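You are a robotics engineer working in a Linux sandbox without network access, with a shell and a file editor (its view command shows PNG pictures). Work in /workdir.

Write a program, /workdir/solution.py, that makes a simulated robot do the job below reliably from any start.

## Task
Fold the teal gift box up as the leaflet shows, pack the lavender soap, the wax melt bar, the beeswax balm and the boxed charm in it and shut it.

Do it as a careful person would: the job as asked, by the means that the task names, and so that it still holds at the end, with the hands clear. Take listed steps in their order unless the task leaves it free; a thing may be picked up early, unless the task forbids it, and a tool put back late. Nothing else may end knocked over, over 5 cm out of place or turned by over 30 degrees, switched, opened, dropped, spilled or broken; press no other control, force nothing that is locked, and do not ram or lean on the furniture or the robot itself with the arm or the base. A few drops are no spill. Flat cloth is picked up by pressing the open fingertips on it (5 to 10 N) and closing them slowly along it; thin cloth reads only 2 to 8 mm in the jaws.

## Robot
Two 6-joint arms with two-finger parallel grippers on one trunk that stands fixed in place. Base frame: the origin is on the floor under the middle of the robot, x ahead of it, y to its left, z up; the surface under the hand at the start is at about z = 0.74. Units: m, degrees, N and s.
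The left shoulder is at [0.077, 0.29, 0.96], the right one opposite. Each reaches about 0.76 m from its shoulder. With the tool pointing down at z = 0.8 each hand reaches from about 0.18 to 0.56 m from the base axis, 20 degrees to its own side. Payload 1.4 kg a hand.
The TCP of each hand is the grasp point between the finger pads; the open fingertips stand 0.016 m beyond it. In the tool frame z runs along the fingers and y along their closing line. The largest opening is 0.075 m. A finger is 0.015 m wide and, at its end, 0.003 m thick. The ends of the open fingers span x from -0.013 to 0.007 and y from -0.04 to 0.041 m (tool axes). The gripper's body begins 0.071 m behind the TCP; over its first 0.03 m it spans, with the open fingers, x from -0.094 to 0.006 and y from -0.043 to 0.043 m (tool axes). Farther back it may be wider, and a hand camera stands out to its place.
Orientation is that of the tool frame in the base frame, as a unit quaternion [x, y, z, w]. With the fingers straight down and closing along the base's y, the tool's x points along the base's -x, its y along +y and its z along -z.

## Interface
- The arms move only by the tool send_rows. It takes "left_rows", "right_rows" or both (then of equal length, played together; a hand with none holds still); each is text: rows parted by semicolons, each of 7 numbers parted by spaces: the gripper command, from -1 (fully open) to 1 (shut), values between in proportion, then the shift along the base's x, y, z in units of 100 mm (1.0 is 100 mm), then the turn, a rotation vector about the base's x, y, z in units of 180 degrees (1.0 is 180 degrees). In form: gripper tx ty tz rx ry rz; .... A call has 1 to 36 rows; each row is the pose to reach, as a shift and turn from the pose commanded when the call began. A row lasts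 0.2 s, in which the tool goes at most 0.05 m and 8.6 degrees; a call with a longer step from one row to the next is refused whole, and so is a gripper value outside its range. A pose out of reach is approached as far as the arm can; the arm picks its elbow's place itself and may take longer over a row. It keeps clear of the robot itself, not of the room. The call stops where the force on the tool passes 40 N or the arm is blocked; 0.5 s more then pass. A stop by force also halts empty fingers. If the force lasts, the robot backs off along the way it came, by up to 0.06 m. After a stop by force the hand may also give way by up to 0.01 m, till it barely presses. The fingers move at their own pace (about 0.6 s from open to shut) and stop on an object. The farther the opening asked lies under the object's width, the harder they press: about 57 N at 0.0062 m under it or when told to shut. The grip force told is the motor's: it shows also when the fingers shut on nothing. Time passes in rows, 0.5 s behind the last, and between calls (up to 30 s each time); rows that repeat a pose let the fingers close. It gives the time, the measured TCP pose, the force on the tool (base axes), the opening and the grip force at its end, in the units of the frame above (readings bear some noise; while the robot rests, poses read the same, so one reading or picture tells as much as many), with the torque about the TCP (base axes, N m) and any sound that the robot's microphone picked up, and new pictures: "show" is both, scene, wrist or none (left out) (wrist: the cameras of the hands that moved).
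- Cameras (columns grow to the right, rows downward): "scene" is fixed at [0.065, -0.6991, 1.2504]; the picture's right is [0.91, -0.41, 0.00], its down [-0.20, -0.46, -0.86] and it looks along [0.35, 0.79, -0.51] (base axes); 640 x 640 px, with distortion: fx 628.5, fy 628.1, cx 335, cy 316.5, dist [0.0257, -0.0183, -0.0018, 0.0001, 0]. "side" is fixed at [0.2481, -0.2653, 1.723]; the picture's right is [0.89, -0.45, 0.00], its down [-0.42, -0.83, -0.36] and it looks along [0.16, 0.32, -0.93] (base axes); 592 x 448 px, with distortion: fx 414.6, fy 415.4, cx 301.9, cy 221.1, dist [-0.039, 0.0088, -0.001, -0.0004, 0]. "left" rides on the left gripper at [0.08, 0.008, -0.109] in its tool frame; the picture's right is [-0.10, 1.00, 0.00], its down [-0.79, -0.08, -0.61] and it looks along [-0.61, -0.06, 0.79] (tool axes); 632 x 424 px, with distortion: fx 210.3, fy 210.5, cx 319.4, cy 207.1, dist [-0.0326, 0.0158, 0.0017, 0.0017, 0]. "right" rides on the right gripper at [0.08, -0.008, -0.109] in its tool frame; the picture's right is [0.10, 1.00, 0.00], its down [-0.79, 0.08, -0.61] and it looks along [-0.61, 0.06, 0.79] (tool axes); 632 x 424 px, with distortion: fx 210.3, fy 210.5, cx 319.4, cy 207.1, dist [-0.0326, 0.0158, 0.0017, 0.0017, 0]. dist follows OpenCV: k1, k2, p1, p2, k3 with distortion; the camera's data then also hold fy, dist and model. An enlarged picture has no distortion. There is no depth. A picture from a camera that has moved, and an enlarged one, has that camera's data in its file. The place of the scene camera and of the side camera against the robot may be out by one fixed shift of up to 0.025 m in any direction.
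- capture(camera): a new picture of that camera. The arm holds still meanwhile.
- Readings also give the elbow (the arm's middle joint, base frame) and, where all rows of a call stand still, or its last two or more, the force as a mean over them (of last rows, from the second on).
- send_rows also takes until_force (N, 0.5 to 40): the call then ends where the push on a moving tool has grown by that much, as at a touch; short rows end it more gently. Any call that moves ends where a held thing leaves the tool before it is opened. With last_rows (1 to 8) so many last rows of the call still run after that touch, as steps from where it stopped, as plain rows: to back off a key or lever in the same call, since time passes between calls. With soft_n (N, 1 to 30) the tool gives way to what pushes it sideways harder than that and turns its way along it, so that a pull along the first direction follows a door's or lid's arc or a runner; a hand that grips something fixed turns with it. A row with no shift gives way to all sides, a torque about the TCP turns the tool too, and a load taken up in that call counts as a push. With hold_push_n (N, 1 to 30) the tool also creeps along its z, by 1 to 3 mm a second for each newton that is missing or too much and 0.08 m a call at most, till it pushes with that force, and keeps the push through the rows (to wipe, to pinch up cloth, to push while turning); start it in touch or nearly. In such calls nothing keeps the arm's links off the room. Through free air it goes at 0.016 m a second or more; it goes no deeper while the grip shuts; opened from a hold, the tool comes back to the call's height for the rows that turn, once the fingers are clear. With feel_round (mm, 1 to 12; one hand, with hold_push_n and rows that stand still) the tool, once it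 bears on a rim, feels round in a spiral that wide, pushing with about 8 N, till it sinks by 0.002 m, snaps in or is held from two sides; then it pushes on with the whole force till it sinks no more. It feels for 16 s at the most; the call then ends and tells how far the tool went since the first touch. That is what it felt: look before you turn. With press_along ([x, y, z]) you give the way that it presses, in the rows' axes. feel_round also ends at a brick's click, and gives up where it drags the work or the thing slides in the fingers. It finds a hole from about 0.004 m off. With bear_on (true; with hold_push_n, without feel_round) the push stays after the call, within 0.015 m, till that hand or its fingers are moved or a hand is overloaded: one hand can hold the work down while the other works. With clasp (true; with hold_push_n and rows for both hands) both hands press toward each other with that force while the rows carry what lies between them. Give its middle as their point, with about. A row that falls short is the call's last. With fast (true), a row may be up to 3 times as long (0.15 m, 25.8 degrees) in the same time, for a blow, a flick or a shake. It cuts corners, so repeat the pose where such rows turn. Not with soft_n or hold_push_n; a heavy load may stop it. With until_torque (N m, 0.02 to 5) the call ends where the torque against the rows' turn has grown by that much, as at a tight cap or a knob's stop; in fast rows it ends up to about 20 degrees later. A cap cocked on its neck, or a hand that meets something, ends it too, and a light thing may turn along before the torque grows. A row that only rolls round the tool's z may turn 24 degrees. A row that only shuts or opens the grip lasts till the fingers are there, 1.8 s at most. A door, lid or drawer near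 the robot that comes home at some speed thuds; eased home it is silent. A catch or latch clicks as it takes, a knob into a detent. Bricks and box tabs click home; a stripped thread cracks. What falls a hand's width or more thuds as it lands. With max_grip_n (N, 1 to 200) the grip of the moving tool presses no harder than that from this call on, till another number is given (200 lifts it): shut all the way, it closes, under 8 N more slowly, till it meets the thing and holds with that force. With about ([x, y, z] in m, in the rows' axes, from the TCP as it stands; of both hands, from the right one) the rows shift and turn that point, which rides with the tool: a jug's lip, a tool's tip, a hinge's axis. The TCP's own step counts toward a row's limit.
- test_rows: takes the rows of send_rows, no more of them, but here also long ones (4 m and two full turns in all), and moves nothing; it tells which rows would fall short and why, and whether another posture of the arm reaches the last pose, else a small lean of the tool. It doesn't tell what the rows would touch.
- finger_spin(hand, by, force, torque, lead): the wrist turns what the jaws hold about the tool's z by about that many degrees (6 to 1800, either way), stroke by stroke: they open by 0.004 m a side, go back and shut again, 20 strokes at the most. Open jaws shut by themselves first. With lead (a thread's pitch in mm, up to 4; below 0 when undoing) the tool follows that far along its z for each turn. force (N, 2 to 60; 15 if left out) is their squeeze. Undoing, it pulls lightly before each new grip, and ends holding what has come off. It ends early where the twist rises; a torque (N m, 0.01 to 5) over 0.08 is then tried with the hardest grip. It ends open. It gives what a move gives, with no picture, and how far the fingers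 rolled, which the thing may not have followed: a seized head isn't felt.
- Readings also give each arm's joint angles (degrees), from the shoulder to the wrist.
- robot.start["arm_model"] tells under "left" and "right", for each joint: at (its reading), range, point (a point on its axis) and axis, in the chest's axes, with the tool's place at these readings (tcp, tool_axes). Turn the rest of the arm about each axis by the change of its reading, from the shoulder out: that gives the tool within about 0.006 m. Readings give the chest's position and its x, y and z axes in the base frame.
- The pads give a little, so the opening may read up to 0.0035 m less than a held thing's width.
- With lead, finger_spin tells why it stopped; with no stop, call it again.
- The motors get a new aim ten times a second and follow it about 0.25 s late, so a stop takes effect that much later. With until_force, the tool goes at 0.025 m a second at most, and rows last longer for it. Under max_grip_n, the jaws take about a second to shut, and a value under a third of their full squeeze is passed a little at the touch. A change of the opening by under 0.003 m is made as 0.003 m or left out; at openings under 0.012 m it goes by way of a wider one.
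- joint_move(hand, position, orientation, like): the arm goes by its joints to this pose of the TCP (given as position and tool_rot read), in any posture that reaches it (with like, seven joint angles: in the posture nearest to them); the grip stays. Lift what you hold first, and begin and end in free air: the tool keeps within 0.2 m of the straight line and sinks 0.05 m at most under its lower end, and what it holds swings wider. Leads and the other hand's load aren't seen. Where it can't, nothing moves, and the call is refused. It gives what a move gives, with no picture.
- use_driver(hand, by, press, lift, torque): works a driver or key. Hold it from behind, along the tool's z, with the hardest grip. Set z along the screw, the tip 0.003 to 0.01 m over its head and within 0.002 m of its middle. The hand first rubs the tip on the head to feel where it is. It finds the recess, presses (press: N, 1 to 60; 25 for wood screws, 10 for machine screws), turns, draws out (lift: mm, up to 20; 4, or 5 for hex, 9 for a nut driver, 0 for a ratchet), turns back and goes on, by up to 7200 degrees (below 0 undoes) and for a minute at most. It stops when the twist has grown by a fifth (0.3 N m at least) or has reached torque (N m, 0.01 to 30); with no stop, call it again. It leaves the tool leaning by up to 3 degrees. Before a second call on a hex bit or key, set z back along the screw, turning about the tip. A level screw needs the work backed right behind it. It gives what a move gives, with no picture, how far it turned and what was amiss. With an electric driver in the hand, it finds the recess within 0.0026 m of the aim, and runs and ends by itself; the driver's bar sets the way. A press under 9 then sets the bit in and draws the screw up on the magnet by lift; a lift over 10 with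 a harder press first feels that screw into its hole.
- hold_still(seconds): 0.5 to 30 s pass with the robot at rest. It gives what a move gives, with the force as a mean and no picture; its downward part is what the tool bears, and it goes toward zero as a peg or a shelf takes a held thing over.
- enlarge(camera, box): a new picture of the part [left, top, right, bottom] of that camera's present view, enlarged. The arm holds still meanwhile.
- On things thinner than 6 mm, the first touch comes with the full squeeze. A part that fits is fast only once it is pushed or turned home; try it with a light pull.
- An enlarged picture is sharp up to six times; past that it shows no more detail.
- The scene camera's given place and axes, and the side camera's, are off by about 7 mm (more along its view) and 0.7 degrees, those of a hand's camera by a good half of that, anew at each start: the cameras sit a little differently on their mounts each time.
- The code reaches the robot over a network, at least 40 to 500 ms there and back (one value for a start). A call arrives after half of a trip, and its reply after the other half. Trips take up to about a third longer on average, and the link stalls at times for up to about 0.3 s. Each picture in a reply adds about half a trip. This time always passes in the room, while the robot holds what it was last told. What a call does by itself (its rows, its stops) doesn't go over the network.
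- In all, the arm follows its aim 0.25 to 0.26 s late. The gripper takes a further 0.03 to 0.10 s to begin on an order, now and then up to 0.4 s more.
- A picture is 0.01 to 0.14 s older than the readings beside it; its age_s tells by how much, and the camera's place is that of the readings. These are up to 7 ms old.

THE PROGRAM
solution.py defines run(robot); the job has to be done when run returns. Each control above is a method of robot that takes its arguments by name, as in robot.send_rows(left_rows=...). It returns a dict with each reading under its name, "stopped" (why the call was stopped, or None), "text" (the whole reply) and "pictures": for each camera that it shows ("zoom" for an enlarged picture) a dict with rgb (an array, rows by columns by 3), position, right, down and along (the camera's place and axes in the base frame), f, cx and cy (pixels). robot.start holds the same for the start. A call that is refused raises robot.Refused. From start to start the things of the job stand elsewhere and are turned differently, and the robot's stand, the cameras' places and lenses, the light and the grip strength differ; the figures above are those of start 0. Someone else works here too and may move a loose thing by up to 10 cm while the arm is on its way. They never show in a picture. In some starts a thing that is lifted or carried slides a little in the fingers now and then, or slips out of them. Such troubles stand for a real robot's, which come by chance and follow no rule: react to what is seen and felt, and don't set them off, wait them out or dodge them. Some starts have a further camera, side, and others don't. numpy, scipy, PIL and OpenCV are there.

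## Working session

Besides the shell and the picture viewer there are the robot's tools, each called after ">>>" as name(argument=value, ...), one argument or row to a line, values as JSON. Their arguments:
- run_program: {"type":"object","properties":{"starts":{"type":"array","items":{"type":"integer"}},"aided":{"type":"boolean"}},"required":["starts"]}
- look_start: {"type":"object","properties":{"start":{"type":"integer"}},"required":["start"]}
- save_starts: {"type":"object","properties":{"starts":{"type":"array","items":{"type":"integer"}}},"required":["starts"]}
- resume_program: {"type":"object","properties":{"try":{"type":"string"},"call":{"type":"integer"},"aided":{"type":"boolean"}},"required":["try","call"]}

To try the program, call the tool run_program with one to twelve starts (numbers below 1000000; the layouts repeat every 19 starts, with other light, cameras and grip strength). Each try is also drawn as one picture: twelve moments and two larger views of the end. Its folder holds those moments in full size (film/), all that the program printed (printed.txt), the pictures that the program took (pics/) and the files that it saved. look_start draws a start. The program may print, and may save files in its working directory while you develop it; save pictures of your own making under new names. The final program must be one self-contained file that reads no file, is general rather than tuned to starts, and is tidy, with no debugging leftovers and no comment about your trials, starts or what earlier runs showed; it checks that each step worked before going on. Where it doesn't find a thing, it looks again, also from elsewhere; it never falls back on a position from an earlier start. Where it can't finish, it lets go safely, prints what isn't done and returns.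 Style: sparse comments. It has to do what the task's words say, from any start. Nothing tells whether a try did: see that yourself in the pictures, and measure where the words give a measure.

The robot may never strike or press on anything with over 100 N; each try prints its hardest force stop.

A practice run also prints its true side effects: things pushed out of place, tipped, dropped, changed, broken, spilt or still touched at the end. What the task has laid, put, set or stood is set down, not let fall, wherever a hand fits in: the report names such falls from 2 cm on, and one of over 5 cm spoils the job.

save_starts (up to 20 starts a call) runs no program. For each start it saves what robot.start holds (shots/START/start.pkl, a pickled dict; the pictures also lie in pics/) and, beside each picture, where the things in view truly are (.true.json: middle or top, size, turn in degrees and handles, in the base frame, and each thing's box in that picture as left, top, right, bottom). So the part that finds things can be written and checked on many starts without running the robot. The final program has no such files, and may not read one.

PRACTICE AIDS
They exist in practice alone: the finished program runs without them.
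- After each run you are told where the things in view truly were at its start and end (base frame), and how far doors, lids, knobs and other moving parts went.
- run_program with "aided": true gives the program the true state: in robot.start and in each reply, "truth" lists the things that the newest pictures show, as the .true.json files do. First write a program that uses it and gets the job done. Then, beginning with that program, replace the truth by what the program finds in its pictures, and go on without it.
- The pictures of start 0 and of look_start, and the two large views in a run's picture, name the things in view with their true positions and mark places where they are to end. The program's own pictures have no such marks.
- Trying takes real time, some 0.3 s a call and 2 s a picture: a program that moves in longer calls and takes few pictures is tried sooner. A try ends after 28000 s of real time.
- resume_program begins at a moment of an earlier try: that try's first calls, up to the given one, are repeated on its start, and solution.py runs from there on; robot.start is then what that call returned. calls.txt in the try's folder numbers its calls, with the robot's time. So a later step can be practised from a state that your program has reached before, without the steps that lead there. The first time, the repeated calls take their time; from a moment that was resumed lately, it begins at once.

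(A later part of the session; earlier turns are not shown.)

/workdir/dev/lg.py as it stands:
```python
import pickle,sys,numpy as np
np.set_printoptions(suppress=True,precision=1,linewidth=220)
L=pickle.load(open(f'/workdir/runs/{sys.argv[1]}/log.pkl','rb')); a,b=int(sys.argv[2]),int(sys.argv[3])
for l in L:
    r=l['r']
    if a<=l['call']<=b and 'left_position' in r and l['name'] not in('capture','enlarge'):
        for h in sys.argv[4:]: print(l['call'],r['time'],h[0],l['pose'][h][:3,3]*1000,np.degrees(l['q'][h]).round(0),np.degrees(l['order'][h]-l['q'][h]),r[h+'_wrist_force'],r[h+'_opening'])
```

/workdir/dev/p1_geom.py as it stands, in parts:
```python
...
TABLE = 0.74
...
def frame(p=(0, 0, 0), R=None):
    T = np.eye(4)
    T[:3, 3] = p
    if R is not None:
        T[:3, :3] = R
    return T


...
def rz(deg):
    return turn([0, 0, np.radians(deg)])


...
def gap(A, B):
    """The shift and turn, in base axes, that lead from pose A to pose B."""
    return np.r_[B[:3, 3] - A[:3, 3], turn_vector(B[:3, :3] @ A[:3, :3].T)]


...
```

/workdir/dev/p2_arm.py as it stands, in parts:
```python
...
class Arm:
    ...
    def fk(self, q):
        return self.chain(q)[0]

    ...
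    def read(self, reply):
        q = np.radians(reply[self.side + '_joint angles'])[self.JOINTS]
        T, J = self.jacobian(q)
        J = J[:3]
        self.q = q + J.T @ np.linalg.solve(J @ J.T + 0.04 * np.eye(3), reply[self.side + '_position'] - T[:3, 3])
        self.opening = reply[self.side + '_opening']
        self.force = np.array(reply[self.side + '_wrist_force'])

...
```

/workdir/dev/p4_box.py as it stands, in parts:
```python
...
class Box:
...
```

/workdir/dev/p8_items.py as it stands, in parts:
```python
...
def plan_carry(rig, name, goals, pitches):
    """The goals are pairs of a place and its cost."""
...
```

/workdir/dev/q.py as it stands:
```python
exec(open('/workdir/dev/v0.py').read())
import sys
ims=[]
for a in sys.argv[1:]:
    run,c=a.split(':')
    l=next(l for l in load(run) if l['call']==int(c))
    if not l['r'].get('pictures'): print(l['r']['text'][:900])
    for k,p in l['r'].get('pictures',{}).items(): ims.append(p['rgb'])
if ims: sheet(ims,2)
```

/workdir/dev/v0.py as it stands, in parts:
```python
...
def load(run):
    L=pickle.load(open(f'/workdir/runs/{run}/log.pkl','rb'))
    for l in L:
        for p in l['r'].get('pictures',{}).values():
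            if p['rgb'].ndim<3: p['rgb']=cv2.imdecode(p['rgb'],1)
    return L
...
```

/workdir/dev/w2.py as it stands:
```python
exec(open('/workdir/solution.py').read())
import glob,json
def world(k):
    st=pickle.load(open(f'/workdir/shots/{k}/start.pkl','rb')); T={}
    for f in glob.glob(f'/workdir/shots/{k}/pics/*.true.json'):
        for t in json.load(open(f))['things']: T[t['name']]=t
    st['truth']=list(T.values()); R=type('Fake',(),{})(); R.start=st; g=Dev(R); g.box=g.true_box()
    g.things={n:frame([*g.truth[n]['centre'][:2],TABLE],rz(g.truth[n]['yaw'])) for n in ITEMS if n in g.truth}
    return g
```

```bash
cd /workdir; cat > /tmp/a.py <<'E'
exec(open('/workdir/dev/w2.py').read())
g=world(13); g.box=Box(frame([1.5,0,TABLE])); name='wax melt bar'
goals=[(frame([0.38,s*0.43,TABLE]),0) for s in(1,-1)]
print('      '+''.join('%-22.2f'%y for y in (0,0.1,0.2,0.3,0.4,0.5)))
for x in (0.17,0.19,0.21,0.23,0.25,0.28,0.31,0.5,0.6,0.65,0.7,0.75):
    row=[]
    for y in (0,0.1,0.2,0.3,0.4,0.5):
        s=''
        for yaw in (0,45,90,135):
            g.things={name:frame([x,y,TABLE],rz(yaw))}
            s+='%5.1f'%plan_carry(g,name,goals,(-30,-20,-10,0,12,22,32,42)).score
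        row.append(s)
    print('%.2f'%x,' |'.join(row))
E
time python3 /tmp/a.py
```

```text
      0.00                  0.10                  0.20                  0.30                  0.40                  0.50                  
0.17  -0.1 -0.5 -0.8 -0.5 | -0.1 -0.5 -0.8 -0.5 | -0.1 -0.5 -0.8 -0.5 | -0.1 -0.5 -0.8 -0.5 | -0.1 -0.5 -0.8 -0.5 | -0.1 -0.5 -0.8 -0.5
0.19   0.5 -0.3 -0.7 -0.3 |  0.5 -0.3 -0.7 -0.3 |  0.5 -0.3 -0.7 -0.3 |  0.5 -0.3 -0.7 -0.3 |  0.5 -0.3 -0.7 -0.3 |  0.5 -0.3 -0.7 -0.3
0.21   0.5  0.4 -0.4  0.4 |  0.5  0.4 -0.4  0.4 |  0.5  0.4 -0.4  0.4 |  0.5  0.4 -0.4  0.4 |  0.5  0.4 -0.4  0.4 |  0.5  0.4 -0.4  0.4
0.23   0.6  0.6  0.3  0.6 |  0.6  0.6  0.3  0.6 |  0.6  0.6  0.3  0.6 |  0.6  0.6  0.3  0.6 |  0.6  0.6  0.3  0.6 |  0.6  0.6  0.3  0.6
0.25   0.6  0.7  0.8  0.7 |  0.6  0.7  0.8  0.7 |  0.6  0.7  0.8  0.7 |  0.6  0.7  0.8  0.7 |  0.6  0.7  0.8  0.7 |  0.6  0.7  0.8  0.7
0.28   0.8  0.8  0.8  0.8 |  0.8  0.8  0.8  0.8 |  0.8  0.8  0.8  0.8 |  0.8  0.8  0.8  0.8 |  0.8  0.8  0.8  0.8 |  0.8  0.8  0.8  0.8
0.31   0.9  0.9  0.8  0.9 |  0.9  0.9  0.8  0.9 |  0.9  0.9  0.8  0.9 |  0.9  0.9  0.8  0.9 |  0.9  0.9  0.8  0.9 |  0.9  0.9  0.8  0.9
0.50   0.9  0.8  0.8  0.8 |  1.0  0.9  0.8  0.9 |  1.0  0.9  0.8  0.9 |  1.0  0.9  0.8  0.9 |  1.0  0.9  0.8  0.9 |  1.0  0.9  0.8  0.9
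0.60   0.8  0.7 -9.0  0.7 |  0.8 -9.0 -9.0  0.8 |  0.9  0.8 -9.0  0.8 |  0.9  0.8 -9.0  0.8 |  0.9  0.8 -9.0  0.8 |  0.8  0.8 -9.0 -9.0
0.65  -9.0 -9.0 -9.0 -9.0 |  0.8 -9.0 -9.0  0.7 |  0.8 -0.3 -9.0  0.7 |  0.8  0.7 -9.0  0.7 |  0.8  0.7 -9.0 -0.3 |  0.8  0.7 -9.0 -9.0
0.70  -9.0 -9.0 -9.0 -9.0 | -9.0 -9.0 -9.0 -9.0 |  0.8 -9.0 -9.0 -9.0 |  0.8 -9.0 -9.0 -9.0 |  0.8 -9.0 -9.0 -9.0 | -9.0 -9.0 -9.0 -9.0
0.75  -9.0 -9.0 -9.0 -9.0 | -9.0 -9.0 -9.0 -9.0 | -9.0 -9.0 -9.0 -9.0 | -9.0 -9.0 -9.0 -9.0 | -9.0 -9.0 -9.0 -9.0 | -9.0 -9.0 -9.0 -9.0
real	1m47.776s
user	1m47.562s
sys	0m0.043s
```

```bash
cd /workdir; for a in 4:341 7:347 8:426 14:73 14:656; do r=067_start${a%:*}; echo "== $a"; grep -B5 -A3 "^! ${a#*:} " runs/$r/out.txt | cut -c1-170; done; echo; grep -B6 -A2 "have missed" runs/067_start7/out.txt | cut -c1-170;  python3 dev/lg.py 067_start4 338 341 left;  python3 dev/lg.py 067_start7 344 347 left; python3 dev/lg.py 067_start8 422 426 right
```

```text
== 4:341
318  look r 127/129 [-2  2  0] 
322  look l 106/109 [-4  1  0] 
336  look l 174/176 [-4  3  1] llwg=100/101
pry right lid wing right 0.89 (0.02, -1, 22) pin 0.48 21 [130.  68.] [ 0.41 -0.46 -0.79]
339  look l 325/333 [-2  0  0] 
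! 341 stopped in row 8 (left hand): the arm was blocked (hand on something outside); the command 
Mishap: stopped in row 8 (left hand): the arm was blocked (hand on something outside); the commanded pose is now the measured one
342 mishap [0.343, 0.001, 0.742] -90.0 0 lse=90 lfer=79 lber=79 llwg=101 rse=91 rber=84
359  look l 347/358 [-1 -2  0] llwg=114/101 rlwg=-1/0
== 7:347
325  look r 125/126 [-4 -5 -1] 
329  look l 103/105 [-3 -4  0] 
343  look l 166/168 [ 0 -2  0] llwg=97/98
pry right lid wing right 0.89 (0.02, -1, 22) pin 0.49 21 [130.  68.] [ 0.32 -0.53 -0.78]
345  look l 300/313 [-2 -5  0] 
! 347 stopped in row 8 (left hand): the arm was blocked (hand on something outside); the command 
Mishap: stopped in row 8 (left hand): the arm was blocked (hand on something outside); the commanded pose is now the measured one
348 mishap [0.338, 0.005, 0.742] -90.0 0 lse=88 lfer=79 lber=85 llwg=98 rse=91 rber=87
366  look l 345/357 [-1 -5  0] llwg=105/98 rlwg=-1/0
== 8:426
418 plunge 5 [-39.92  -1.6   22.54]
421 squeezed 0.0194
422   leaned 0.012 [array([-0.5,  6.9, 10.3]), array([ 0.8, -3. , 16.9])]
424 squeezed 0.0084
425   leaned 0.01 [array([-6.9, 11.2, 11.1]), array([-0.6, -3.9, 19.1])]
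! 426 stopped in row 2 (right hand): the force on the tool passed its limit at 40 N (the reading 
Mishap: stopped in row 2 (right hand): the force on the tool passed its limit at 40 N (the readings are from after the stop); the commanded pose is now the measured one
427 mishap [0.384, 0.02, 0.741] 179.0 0 fwl=89 wtp=79 iwl=99 lse=90 lfer=89 lber=86 rse=90 rfer=89 rber=82
445  look l 425/435 [ 2 -1  0] fwl=89/90 wtp=24/80 iwl=102/99
== 14:73
61   sight wax melt bar 0.86 [ 1. -4.  0.]
61 shift wax melt bar left Carry 0.94 [0.33 0.33 0.74]
63   sight wax melt bar 0.85 [ 1. -3.  0.]
68   gripped 0.0356
71   held 0.67 [ 5.    0.49 -0.1   0.    0.    0.  ]
! 73 stopped in row 3 (left hand): the held thing left the tool; the commanded pose is now the  
Mishap: stopped in row 3 (left hand): the held thing left the tool; the commanded pose is now the measured one
74 mishap [0.39, -0.075, 0.741] 121.0 0 
92  look l 203/207 [ 5 -8  0] 
== 14:656
646   sight boxed charm 0.46 [-2. -7.  0.]
646   sight boxed charm 0.47 [ -3. -10.  -0.]
checkpoint pack call 646 t 1522.9
649  look l 251/277 [ 2 -4 -1] 
653 shut left 1.0 ('front wall', 108, 0, 1, 8) ('back wall', 180, 0, -1, 8)
! 656 stopped in row 10 (left hand): the held thing left the tool; the commanded pose is now the 
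Mishap: stopped in row 10 (left hand): the held thing left the tool; the commanded pose is now the measured one
657 mishap [0.388, 0.029, 0.741] 180.0 0 fwl=89 wtp=84 iwl=94 bwl=90 ld=50 lfp=58 lfer=89 lber=90 llwg=100 rfer=89
675  look l 401/437 [ 2 -5  0] bwl=49 ld=18/24 lfp=61/59

641  look l 129/148 [-1 -2  0] 
641   held 0.82 [ 3.5  -0.05 -0.04  0.    0.    0.  ]
648   sight wax melt bar 0.9 [ 2. -3.  0.]
648 shift boxed charm right Carry 1.0 [0.34 0.05 0.74]
651   sight boxed charm 0.86 [ -2. -13.   0.]
656   gripped 0.0
Mishap: the fingers have missed an item
657 mishap [0.387, 0.025, 0.741] 179.0 0 fwl=89 wtp=82 iwl=97 lfp=59 lfer=89 rfer=89 rlwg=101
674  look l 405/429 [-1 -5  0] 
338 676.1 l [461.9  77.4 815.5] [ 28.  29. 114.  -0.  76. -41.] [ 0.3 -1.4  0.7 -0.6  0.4 -0.7] [3.1, -1.5, -1.5] 0.0
340 677.4 l [458.4  78.8 759.9] [ 28.  37. 116.  -9.  76. -41.] [ 0.5  0.9  0.4 -2.1  0.5  0.5] [1.2, 1.5, 1.5] 0.0
341 680.0 l [463.3  76.4 757.7] [ 28.  38. 116. -11.  76. -41.] [ 0.5  8.3  4.6 14.2  1.6  1.8] [-1.7, 2.0, 7.3] 0.0
344 689.2 l [460.4  76.8 815.2] [ 26.  27. 116.  -0.  71. -41.] [ 0.3 -1.5  0.9 -1.4  0.5 -0.7] [2.6, -1.0, -0.8] 0.0
346 690.4 l [448.9  76.1 757.8] [ 27.  34. 119. -10.  71. -40.] [ 0.   0.9  0.3 -2.8  0.4  0.4] [-1.8, 2.0, 4.9] 0.0
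347 693.1 l [455.1  72.9 756. ] [ 27.  35. 119. -12.  71. -40.] [ 0.   8.2  4.6 14.1  2.9  1.3] [-1.3, 2.2, 6.9] 0.0
422 931.5 r [373.4 -16.4 756.1] [ 29.  41. 117.   1.  68.  77.] [ 0.2  4.8  2.2  4.5  7.  -0.9] [0.8, -3.0, 16.9] 0.0
423 933.4 r [373.2 -16.4 756.1] [ 29.  41. 117.   1.  68.  77.] [ 0.2  4.8  2.2  4.5  7.  -1. ] [-0.7, -3.7, 16.4] 0.0
424 934.5 r [373.3 -16.1 756. ] [ 29.  41. 117.   1.  68.  77.] [ 0.2  4.8  2.2  4.6  7.1 -1. ] [-0.5, -2.1, 16.1] 0.0
425 936.9 r [374.7 -15.9 759.3] [ 29.  40. 117.   1.  67.  77.] [ 0.5  5.1  2.2  4.7  7.8 -1.1] [-0.6, -3.9, 19.1] 0.0
426 937.9 r [377.4 -15.1 759.3] [ 29.  41. 117.   0.  67.  77.] [ 0.7  4.9  2.3  5.5  7.9 -1.3] [0.5, -0.1, 1.8] 0.0
```

```bash
cd /workdir; cat > /tmp/a.py <<'E'
import pickle,glob,numpy as np
np.set_printoptions(suppress=True,precision=1,linewidth=200)
L=pickle.load(open('runs/067_start7/log.pkl','rb')); last=None
for l in L:
    for t in l['r'].get('truth',[]):
        if t['name']=='boxed charm' and (t['centre'],t['yaw'])!=last and l['r'].get('pictures'): last=(t['centre'],t['yaw']); print(l['call'],last,t.get('tilt'))
rows=[]
for f in glob.glob('runs/06[67]*/log.pkl'):
    for l in pickle.load(open(f,'rb')):
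        if l['name']=='send_rows':
            for h in ('left','right'):
                if not l['r']['stopped'] or 'blocked' in l['r']['stopped'] and h in l['r']['stopped']: rows.append((np.degrees(np.abs(l['order'][h]-l['q'][h])),bool(l['r']['stopped']),f[5:16],l['call'],h))
for j in range(6):
    print(j,[(round(r[0][j],1),r[1]) for r in sorted(rows,key=lambda r:-r[0][j])[:400:25]])
print([r for r in rows if r[1]])
print(next(l for l in L if l['call']==347)['r']['text'][:700])
E
python3 /tmp/a.py 2>&1 | sed 's/np.float64//g'; python3 dev/lg.py 067_start7 649 656 right; ls runs/067_start14/film
```

```text
4 ([0.402, -0.069, 0.748], -81.0) 0
67 ([0.332, -0.423, 0.788], -180.0) 1
74 ([0.327, -0.42, 0.748], 180.0) 0
657 ([0.411, -0.474, 0.748], -178.0) 0
696 ([0.349, 0.056, 0.81], 179.0) 2
703 ([0.345, 0.051, 0.751], 180.0) 0
0 [((67.0), False), ((3.4), False), ((3.2), False), ((3.1), False), ((3.0), False), ((2.9), False), ((2.7), False), ((2.7), False), ((2.6), False), ((2.5), False), ((2.5), False), ((2.4), False), ((2.3), False), ((2.3), False), ((2.2), False), ((2.1), False)]
1 [((52.9), False), ((9.2), False), ((8.2), False), ((8.1), False), ((8.1), False), ((8.1), False), ((8.0), False), ((8.0), False), ((8.0), False), ((8.0), False), ((7.9), False), ((7.9), False), ((7.9), False), ((7.9), False), ((7.8), False), ((7.8), False)]
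2 [((60.3), False), ((17.3), False), ((15.7), False), ((7.9), False), ((5.8), False), ((5.4), False), ((5.2), False), ((4.8), False), ((4.7), False), ((4.6), False), ((4.5), False), ((4.4), False), ((4.4), False), ((4.3), False), ((4.3), False), ((4.3), False)]
3 [((21.2), False), ((15.5), False), ((14.1), False), ((13.6), False), ((13.4), False), ((13.1), False), ((12.9), False), ((12.3), False), ((11.8), False), ((11.2), False), ((10.3), False), ((8.7), False), ((8.1), False), ((7.7), False), ((7.5), False), ((7.4), False)]
4 [((15.8), False), ((13.6), False), ((12.4), False), ((12.2), False), ((11.8), False), ((11.6), False), ((11.4), False), ((11.2), False), ((10.8), False), ((10.5), False), ((10.1), False), ((9.9), False), ((9.7), False), ((9.4), False), ((9.1), False), ((8.9), False)]
5 [((89.7), False), ((6.8), False), ((6.5), False), ((5.9), False), ((5.6), False), ((5.2), False), ((4.6), False), ((4.1), False), ((3.5), False), ((3.1), False), ((3.0), False), ((2.9), False), ((2.8), False), ((2.8), False), ((2.8), False), ((2.7), False)]
[(array([ 0.5,  8.3,  4.6, 14.2,  1.6,  1.8]), True, '067_start4/', 341, 'left'), (array([0. , 7.7, 5.6, 6.9, 5.6, 1.3]), True, '066_start3/', 480, 'left'), (array([ 0. ,  8.2,  4.6, 14.1,  2.9,  1.3]), True, '067_start7/', 347, 'left'), (array([ 0.3,  8.2,  4.9, 14.9,  1.2,  1.9]), True, '067_start7/', 376, 'left')]
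time: 693.1
left_position: [0.4512, 0.0671, 0.7711]
left_tool_rot: [0.56, 0.747, -0.12, 0.338]
left_wrist_force: [-1.3, 2.2, 6.9]
left_moment: [0.07, 0.05, -0.04]
left_opening: 0.0
left_grasp_force: 12.6
left_joint angles: [27.3, 35.2, 0.0, 119.1, -12.5, 71.0, -39.9]
left_elbow: [0.2128, 0.2209, 1.1759]
right_position: [0.532, -0.0172, 0.8209]
right_tool_rot: [0.134, 0.974, 0.161, 0.091]
right_wrist_force: [-0.6, -0.5, 0.1]
right_moment: [0.01, 0.01, -0.03]
right_opening: 0.0
right_grasp_force: 0.1
right_joint angles: [24.9, 61.6, 0.0, 49.9, 49.6, 80.3, 42.3]
right_elbow: [0.2889, -0.1941, 1.0858]
left joints allow a turn about the tool's z of: [80.0, -160.0]
chest position: [-0.0002, 0.0002
649 1367.2 r [ 331.9 -303.7  928.6] [ -0.  11. 105.  64.  88.   2.] [ 0.2  0.4 -0.2  0.6  0.5  0.7] [-0.5, 0.5, -0.5] 0.075
650 1369.2 r [ 318.4 -426.3  822.5] [-25.  13. 128.  28.  83. -22.] [-0.3  0.4  0.8 -0.8 -0.6 -0.5] [0.5, 0.7, 1.6] 0.063
652 1370.9 r [ 315.4 -429.5  783.4] [-26.  19. 131.  20.  83. -23.] [-0.4  0.8  0.8 -2.1 -0.5 -0.4] [0.4, 1.3, 1.8] 0.063
653 1372.1 r [ 321.  -432.3  783.3] [-26.  19. 131.  18.  83. -23.] [-0.4 -1.2  0.6 -0.7  0.5  0.6] [3.3, -0.1, -0.3] 0.063
654 1373.3 r [ 320.4 -432.6  784.5] [-26.  19. 131.  19.  83. -23.] [-0.4 -1.2 -0.7  0.5  0.4  0.6] [0.1, 0.8, -2.4] 0.063
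655 1374.5 r [ 315.8 -430.8  759.7] [-26.  23. 133.  14.  83. -23.] [-0.3  1.2  0.3 -1.1  0.3  0.4] [0.6, -0.5, 1.6] 0.063
656 1378.9 r [ 316.1 -430.8  758.3] [-26.  23. 133.  13.  83. -23.] [-0.3  0.9  0.2 -0.7  0.3  0.4] [0.4, 0.5, 2.0] 0.0
00_0s.png
01_54s.png
02_106s.png
03_172s.png
04_284s.png
05_437s.png
06_684s.png
07_848s.png
08_1049s.png
09_1298s.png
10_1599s.png
11_1824s.png
```

```bash
cd /workdir; cat > /tmp/a.py <<'E'
exec(open('/workdir/dev/w2.py').read())
g=world(4); rows=[]
for f in glob.glob('runs/06[67]*/log.pkl'):
    L=pickle.load(open(f,'rb'))
    for p,l in zip(L,L[1:]):
        if l['name']=='send_rows':
            for h in ('left','right'):
                if (not l['r']['stopped'] or 'blocked' in l['r']['stopped'] and h in l['r']['stopped']) and np.abs(p['order'][h]-l['order'][h]).max()>1e-4:
                    a=g.arms[h]; d=gap(a.fk(l['q'][h]),a.fk(l['order'][h]))
                    rows.append((round(np.linalg.norm(d[:3])*1000),round(np.degrees(np.linalg.norm(d[3:]))),bool(l['r']['stopped']),f[5:16],l['call'],h[0]))
print(sorted(rows,key=lambda r:-r[0])[:30]); print(sorted(rows,key=lambda r:-r[1])[:30]);print([r for r in rows if r[2]])
print(next(l for l in pickle.load(open('runs/067_start7/log.pkl','rb')) if l['call']==347)['r']['text'][700:1200])
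E
python3 /tmp/a.py; python3 dev/q.py 067_start14:759 067_start14:657; python3 - <<'E'
import cv2
a=cv2.imread('/tmp/m.png'); print(a.shape)
E
```

```text
[(477, 157, False, '066_start5/', 54, 'r'), (161, 28, True, '067_start7/', 376, 'l'), (158, 28, True, '067_start4/', 341, 'l'), (154, 27, True, '067_start7/', 347, 'l'), (147, 26, False, '067_start4/', 369, 'l'), (145, 21, True, '066_start3/', 480, 'l'), (145, 25, False, '067_start17', 318, 'l'), (145, 25, False, '067_start8/', 334, 'l'), (143, 25, False, '067_start9/', 336, 'l'), (142, 26, False, '067_start7/', 404, 'l'), (141, 25, False, '067_start14', 379, 'l'), (140, 20, False, '066_start2/', 330, 'r'), (139, 21, False, '066_start7/', 397, 'l'), (139, 24, False, '067_start11', 334, 'l'), (136, 19, False, '066_start3/', 520, 'l'), (136, 21, False, '067_start7/', 539, 'l'), (135, 20, False, '066_start18', 642, 'l'), (135, 19, False, '066_start6/', 267, 'r'), (133, 19, False, '067_start8/', 516, 'l'), (132, 20, False, '066_start2/', 444, 'l'), (132, 20, False, '067_start4/', 503, 'l'), (132, 19, False, '067_start17', 453, 'l'), (130, 19, False, '066_start7/', 320, 'l'), (130, 18, False, '066_start18', 517, 'r'), (129, 19, False, '066_start2/', 366, 'l'), (128, 19, False, '067_start14', 514, 'l'), (128, 19, False, '067_start9/', 480, 'l'), (128, 19, False, '066_start18', 555, 'l'), (127, 18, False, '066_start7/', 285, 'r'), (126, 20, False, '066_start7/', 271, 'l')]
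[(477, 157, False, '066_start5/', 54, 'r'), (158, 28, True, '067_start4/', 341, 'l'), (161, 28, True, '067_start7/', 376, 'l'), (154, 27, True, '067_start7/', 347, 'l'), (147, 26, False, '067_start4/', 369, 'l'), (142, 26, False, '067_start7/', 404, 'l'), (145, 25, False, '067_start17', 318, 'l'), (141, 25, False, '067_start14', 379, 'l'), (143, 25, False, '067_start9/', 336, 'l'), (145, 25, False, '067_start8/', 334, 'l'), (139, 24, False, '067_start11', 334, 'l'), (117, 22, False, '067_start4/', 448, 'r'), (122, 22, False, '067_start9/', 416, 'r'), (117, 21, False, '066_start7/', 364, 'r'), (139, 21, False, '066_start7/', 397, 'l'), (145, 21, True, '066_start3/', 480, 'l'), (111, 21, False, '066_start3/', 565, 'r'), (118, 21, False, '067_start17', 398, 'r'), (115, 21, False, '067_start8/', 413, 'r'), (118, 21, False, '067_start8/', 455, 'r'), (122, 21, False, '066_start18', 599, 'r'), (117, 21, False, '067_start7/', 484, 'r'), (136, 21, False, '067_start7/', 539, 'l'), (126, 20, False, '066_start7/', 271, 'l'), (123, 20, False, '066_start2/', 316, 'l'), (140, 20, False, '066_start2/', 330, 'r'), (132, 20, False, '066_start2/', 444, 'l'), (132, 20, False, '067_start4/', 503, 'l'), (112, 20, False, '067_start11', 414, 'r'), (113, 20, False, '067_start14', 136, 'l')]
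[(158, 28, True, '067_start4/', 341, 'l'), (145, 21, True, '066_start3/', 480, 'l'), (154, 27, True, '067_start7/', 347, 'l'), (161, 28, True, '067_start7/', 376, 'l')]
, 0.9598]
chest axes: [[1.0, 0.0001, 0.0002], [-0.0001, 1.0, -0.0001], [-0.0002, 0.0001, 1.0]]
stops so far: 1
stopped in row 8 (left hand): the arm was blocked (hand on something outside); the commanded pose is now the measured one
(640, 1280, 3)
```

View /tmp/m.png

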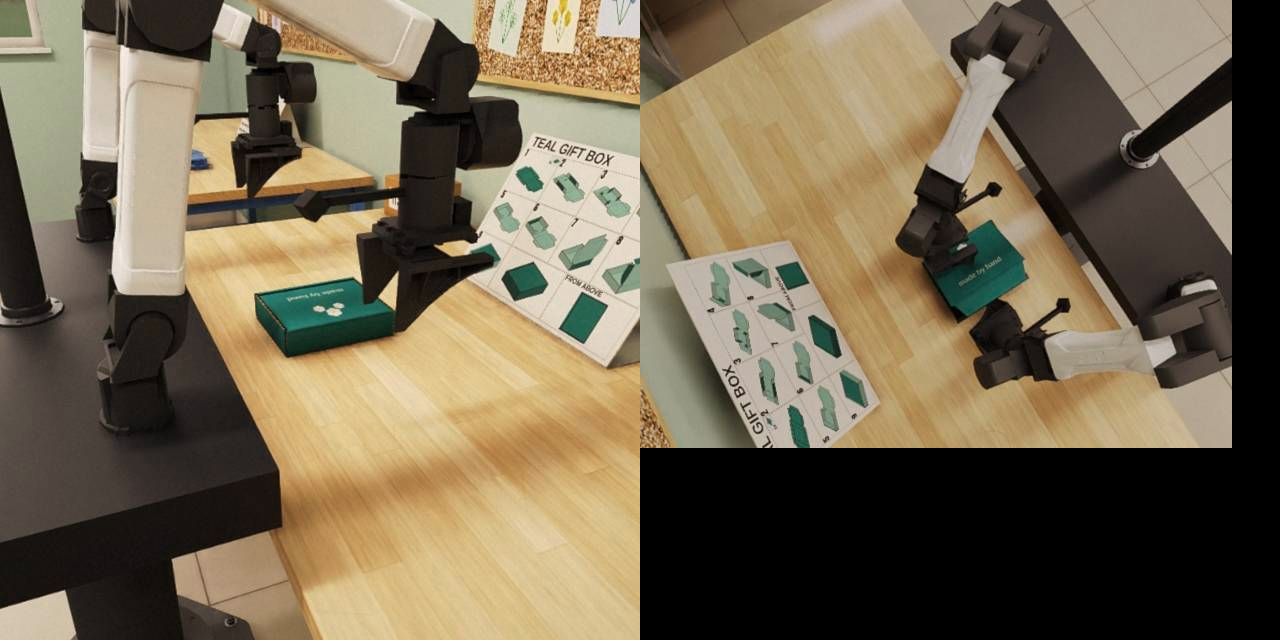

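```bash
cd /workdir; grep -A40 "checkpoint pack" runs/067_start14/out.txt | tail -32 | cut -c1-150; python3 - <<'E'
import cv2,numpy as np,glob
print(sorted(glob.glob('runs/067_start14/pics/*'))[-6:])
a=cv2.imread('runs/067_start14/film.png'); print(a.shape); cv2.imwrite('/tmp/m.png',a[a.shape[0]//2:])
E
```

```text
675  look r 185/190 [ 2 -3  0] bwl=44 ld=23/24 lfp=60/59
677  look l 242/258 [ 1 -3  0] bwl=47 ld=22/24 lfp=60/59
679  look l 400/436  
679  look l 303/345  
679  look r 374/414  
679  look r 182/186  
679  look l 241/258  
679 studied 5 bwl=46/90 ld=23/24 lfp=60/59
679 haul left right side 1.0
682  look l 100/108 [-1 -7 -1] 
684   grip 0.0024
688  look l 88/103 [ 0 -9 -1] rlwg=100/88
691  look l FAILED
Mishap: the box is not seen where it should be
692 mishap [0.381, 0.034, 0.741] -179.0 0 lse=90 lber=87 rse=89 rber=85
709  look l 388/447 [ 3 -6  0] bwl=35/35 ld=18/20 lfp=57/59 rlwg=99/88
709  look l 341/352 [ 3 -7  0] bwl=34/35 ld=20/20 lfp=57/59 rlwg=98/88
709  look r 489/533 [ 4 -6  0] bwl=32/35 ld=22/20 lfp=56/59 rlwg=96/88
709  look r 157/162 [ 3 -6  0] bwl=34/35 ld=19/20 lfp=61/59 rlwg=95/88
711  look l 383/429 [ 2 -6  0] bwl=34 ld=19/20 lfp=57/59
714  look r 379/409 [ 2 -5  0] bwl=33/35 ld=22/20 lfp=54/59
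715  look l 410/447  
715  look l 306/314  
715  look r 489/533  
715  look r 161/166  
715  look l 382/429  
715  look r 378/408  
715 studied 6 bwl=33/35 ld=22/20 lfp=57/59
718  look l 170/181 [ 2 -4  0] 
722 shut left 1.0 ('front wall', 108, 0, 1, 8) ('back wall', 180, 0, -1, 15)
728 ajar [0.381, 0.034, 0.741] -179.0 0 ld=72 lber=90 rber=90 rlwg=88
733   nudged 4.5 -2.1554027155107622
['runs/067_start14/pics/818_left.json', 'runs/067_start14/pics/818_left.png', 'runs/067_start14/pics/822_right.json', 'runs/067_start14/pics/822_right.png', 'runs/067_start14/pics/825_scene.json', 'runs/067_start14/pics/825_scene.png']
(1000, 1280, 3)
```

View /tmp/m.png

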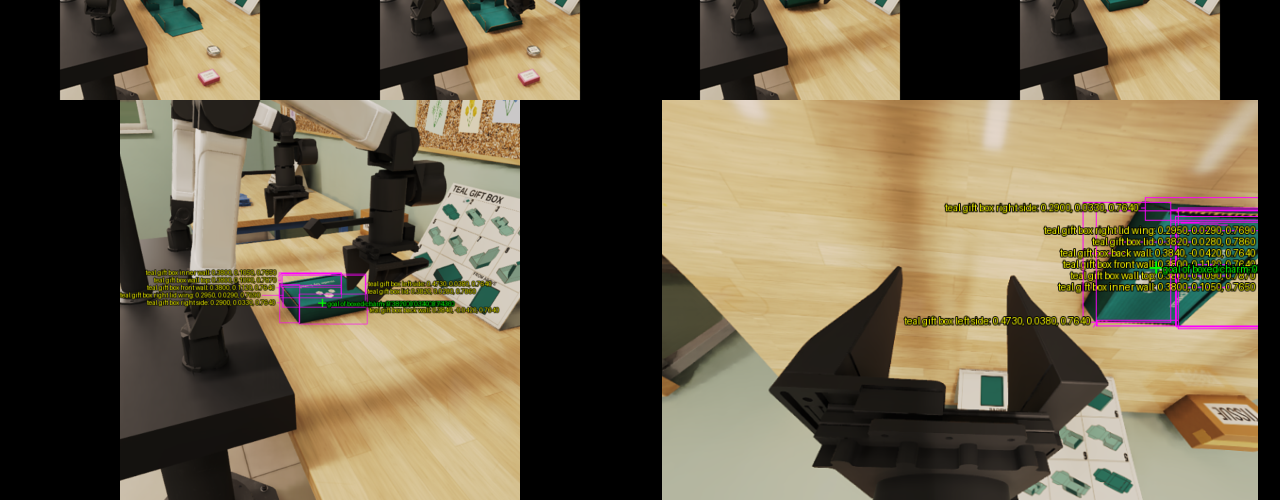

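```bash
cd /workdir; python3 - <<'E'
import glob,re
for f in sorted(glob.glob('runs/067_start*/out.txt')):
    T=open(f).read().split('\n'); n=0; bad=[]
    for t in T:
        if 'studied' in t:
            n+=1
            for k,a,b in re.findall(r'(\w+)=(-?\d+)/(-?\d+)',t):
                if abs(int(a)-int(b))>10 and b!='-99': bad.append(f'{t.split()[0]}:{k}={a}/{b}')
        if 'AUDIT' in t or 'FAILED' in t: bad.append(t[:30])
    print(f[5:17],n,' '.join(bad))
print()
for f in sorted(glob.glob('runs/067_start*/out.txt')):
    T=open(f).read()
    print(f[9:16],'rolled',' '.join('%.0f'%(1000*float(x)) for x in re.findall(r'rolled (\S+)',T)),'| plunge',re.findall(r'plunge (\d+)',T),'sq',re.findall(r'squeezed (\S+)',T),'nudged',[(a[:4],round(float(b),1)) for a,b in re.findall(r'nudged (\S+) (\S+)',T)])
E
```

```text
067_start1/o 0 
067_start10/ 7 
067_start11/ 7 441:iwl=81/99
067_start12/ 0 
067_start13/ 7 
067_start14/ 10 489:iwl=3/99 679:bwl=46/90 691  look l FAILED
067_start17/ 7 428:iwl=8/98
067_start4/o 8 478:iwl=-1/97
067_start5/o 7 
067_start7/o 10 514:iwl=1/97
067_start8/o 8 451:wtp=28/80 451:iwl=73/99 491:iwl=5/93 689:lfp=102/87
067_start9/o 7 446:iwl=3/97

start1/ rolled  | plunge [] sq [] nudged []
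start10 rolled  | plunge [] sq [] nudged []
start11 rolled 55 48 53 41 46 44 47 44 49 43 | plunge ['5'] sq ['0.0087'] nudged [('4.5', -1.8)]
start12 rolled  | plunge [] sq [] nudged []
start13 rolled  | plunge [] sq [] nudged []
start14 rolled 53 48 54 53 46 43 48 45 50 47 | plunge ['5'] sq ['0.0185', '0.0084'] nudged [('4.5', -2.2)]
start17 rolled 51 45 51 41 43 40 46 44 48 42 | plunge ['5'] sq ['0.0181', '0.0085'] nudged [('4.5', -4.6)]
start4/ rolled 54 48 53 46 45 39 44 35 48 43 | plunge ['5'] sq ['0.0174', '0.0084'] nudged [('4.5', -4.8)]
start5/ rolled  | plunge [] sq [] nudged []
start7/ rolled 55 47 54 46 43 37 47 42 50 44 | plunge ['5'] sq ['0.0172', '0.0086'] nudged [('4.5', -2.7)]
start8/ rolled 52 48 55 52 45 43 47 44 50 42 | plunge ['5', '5'] sq ['0.0194', '0.0084', '0.0086', '0.0084', '0.0084', '0.0086'] nudged [('4.5', -3.5)]
start9/ rolled 52 50 54 45 45 38 47 43 50 46 | plunge ['5'] sq ['0.0176', '0.0084'] nudged [('4.5', -2.6)]
```

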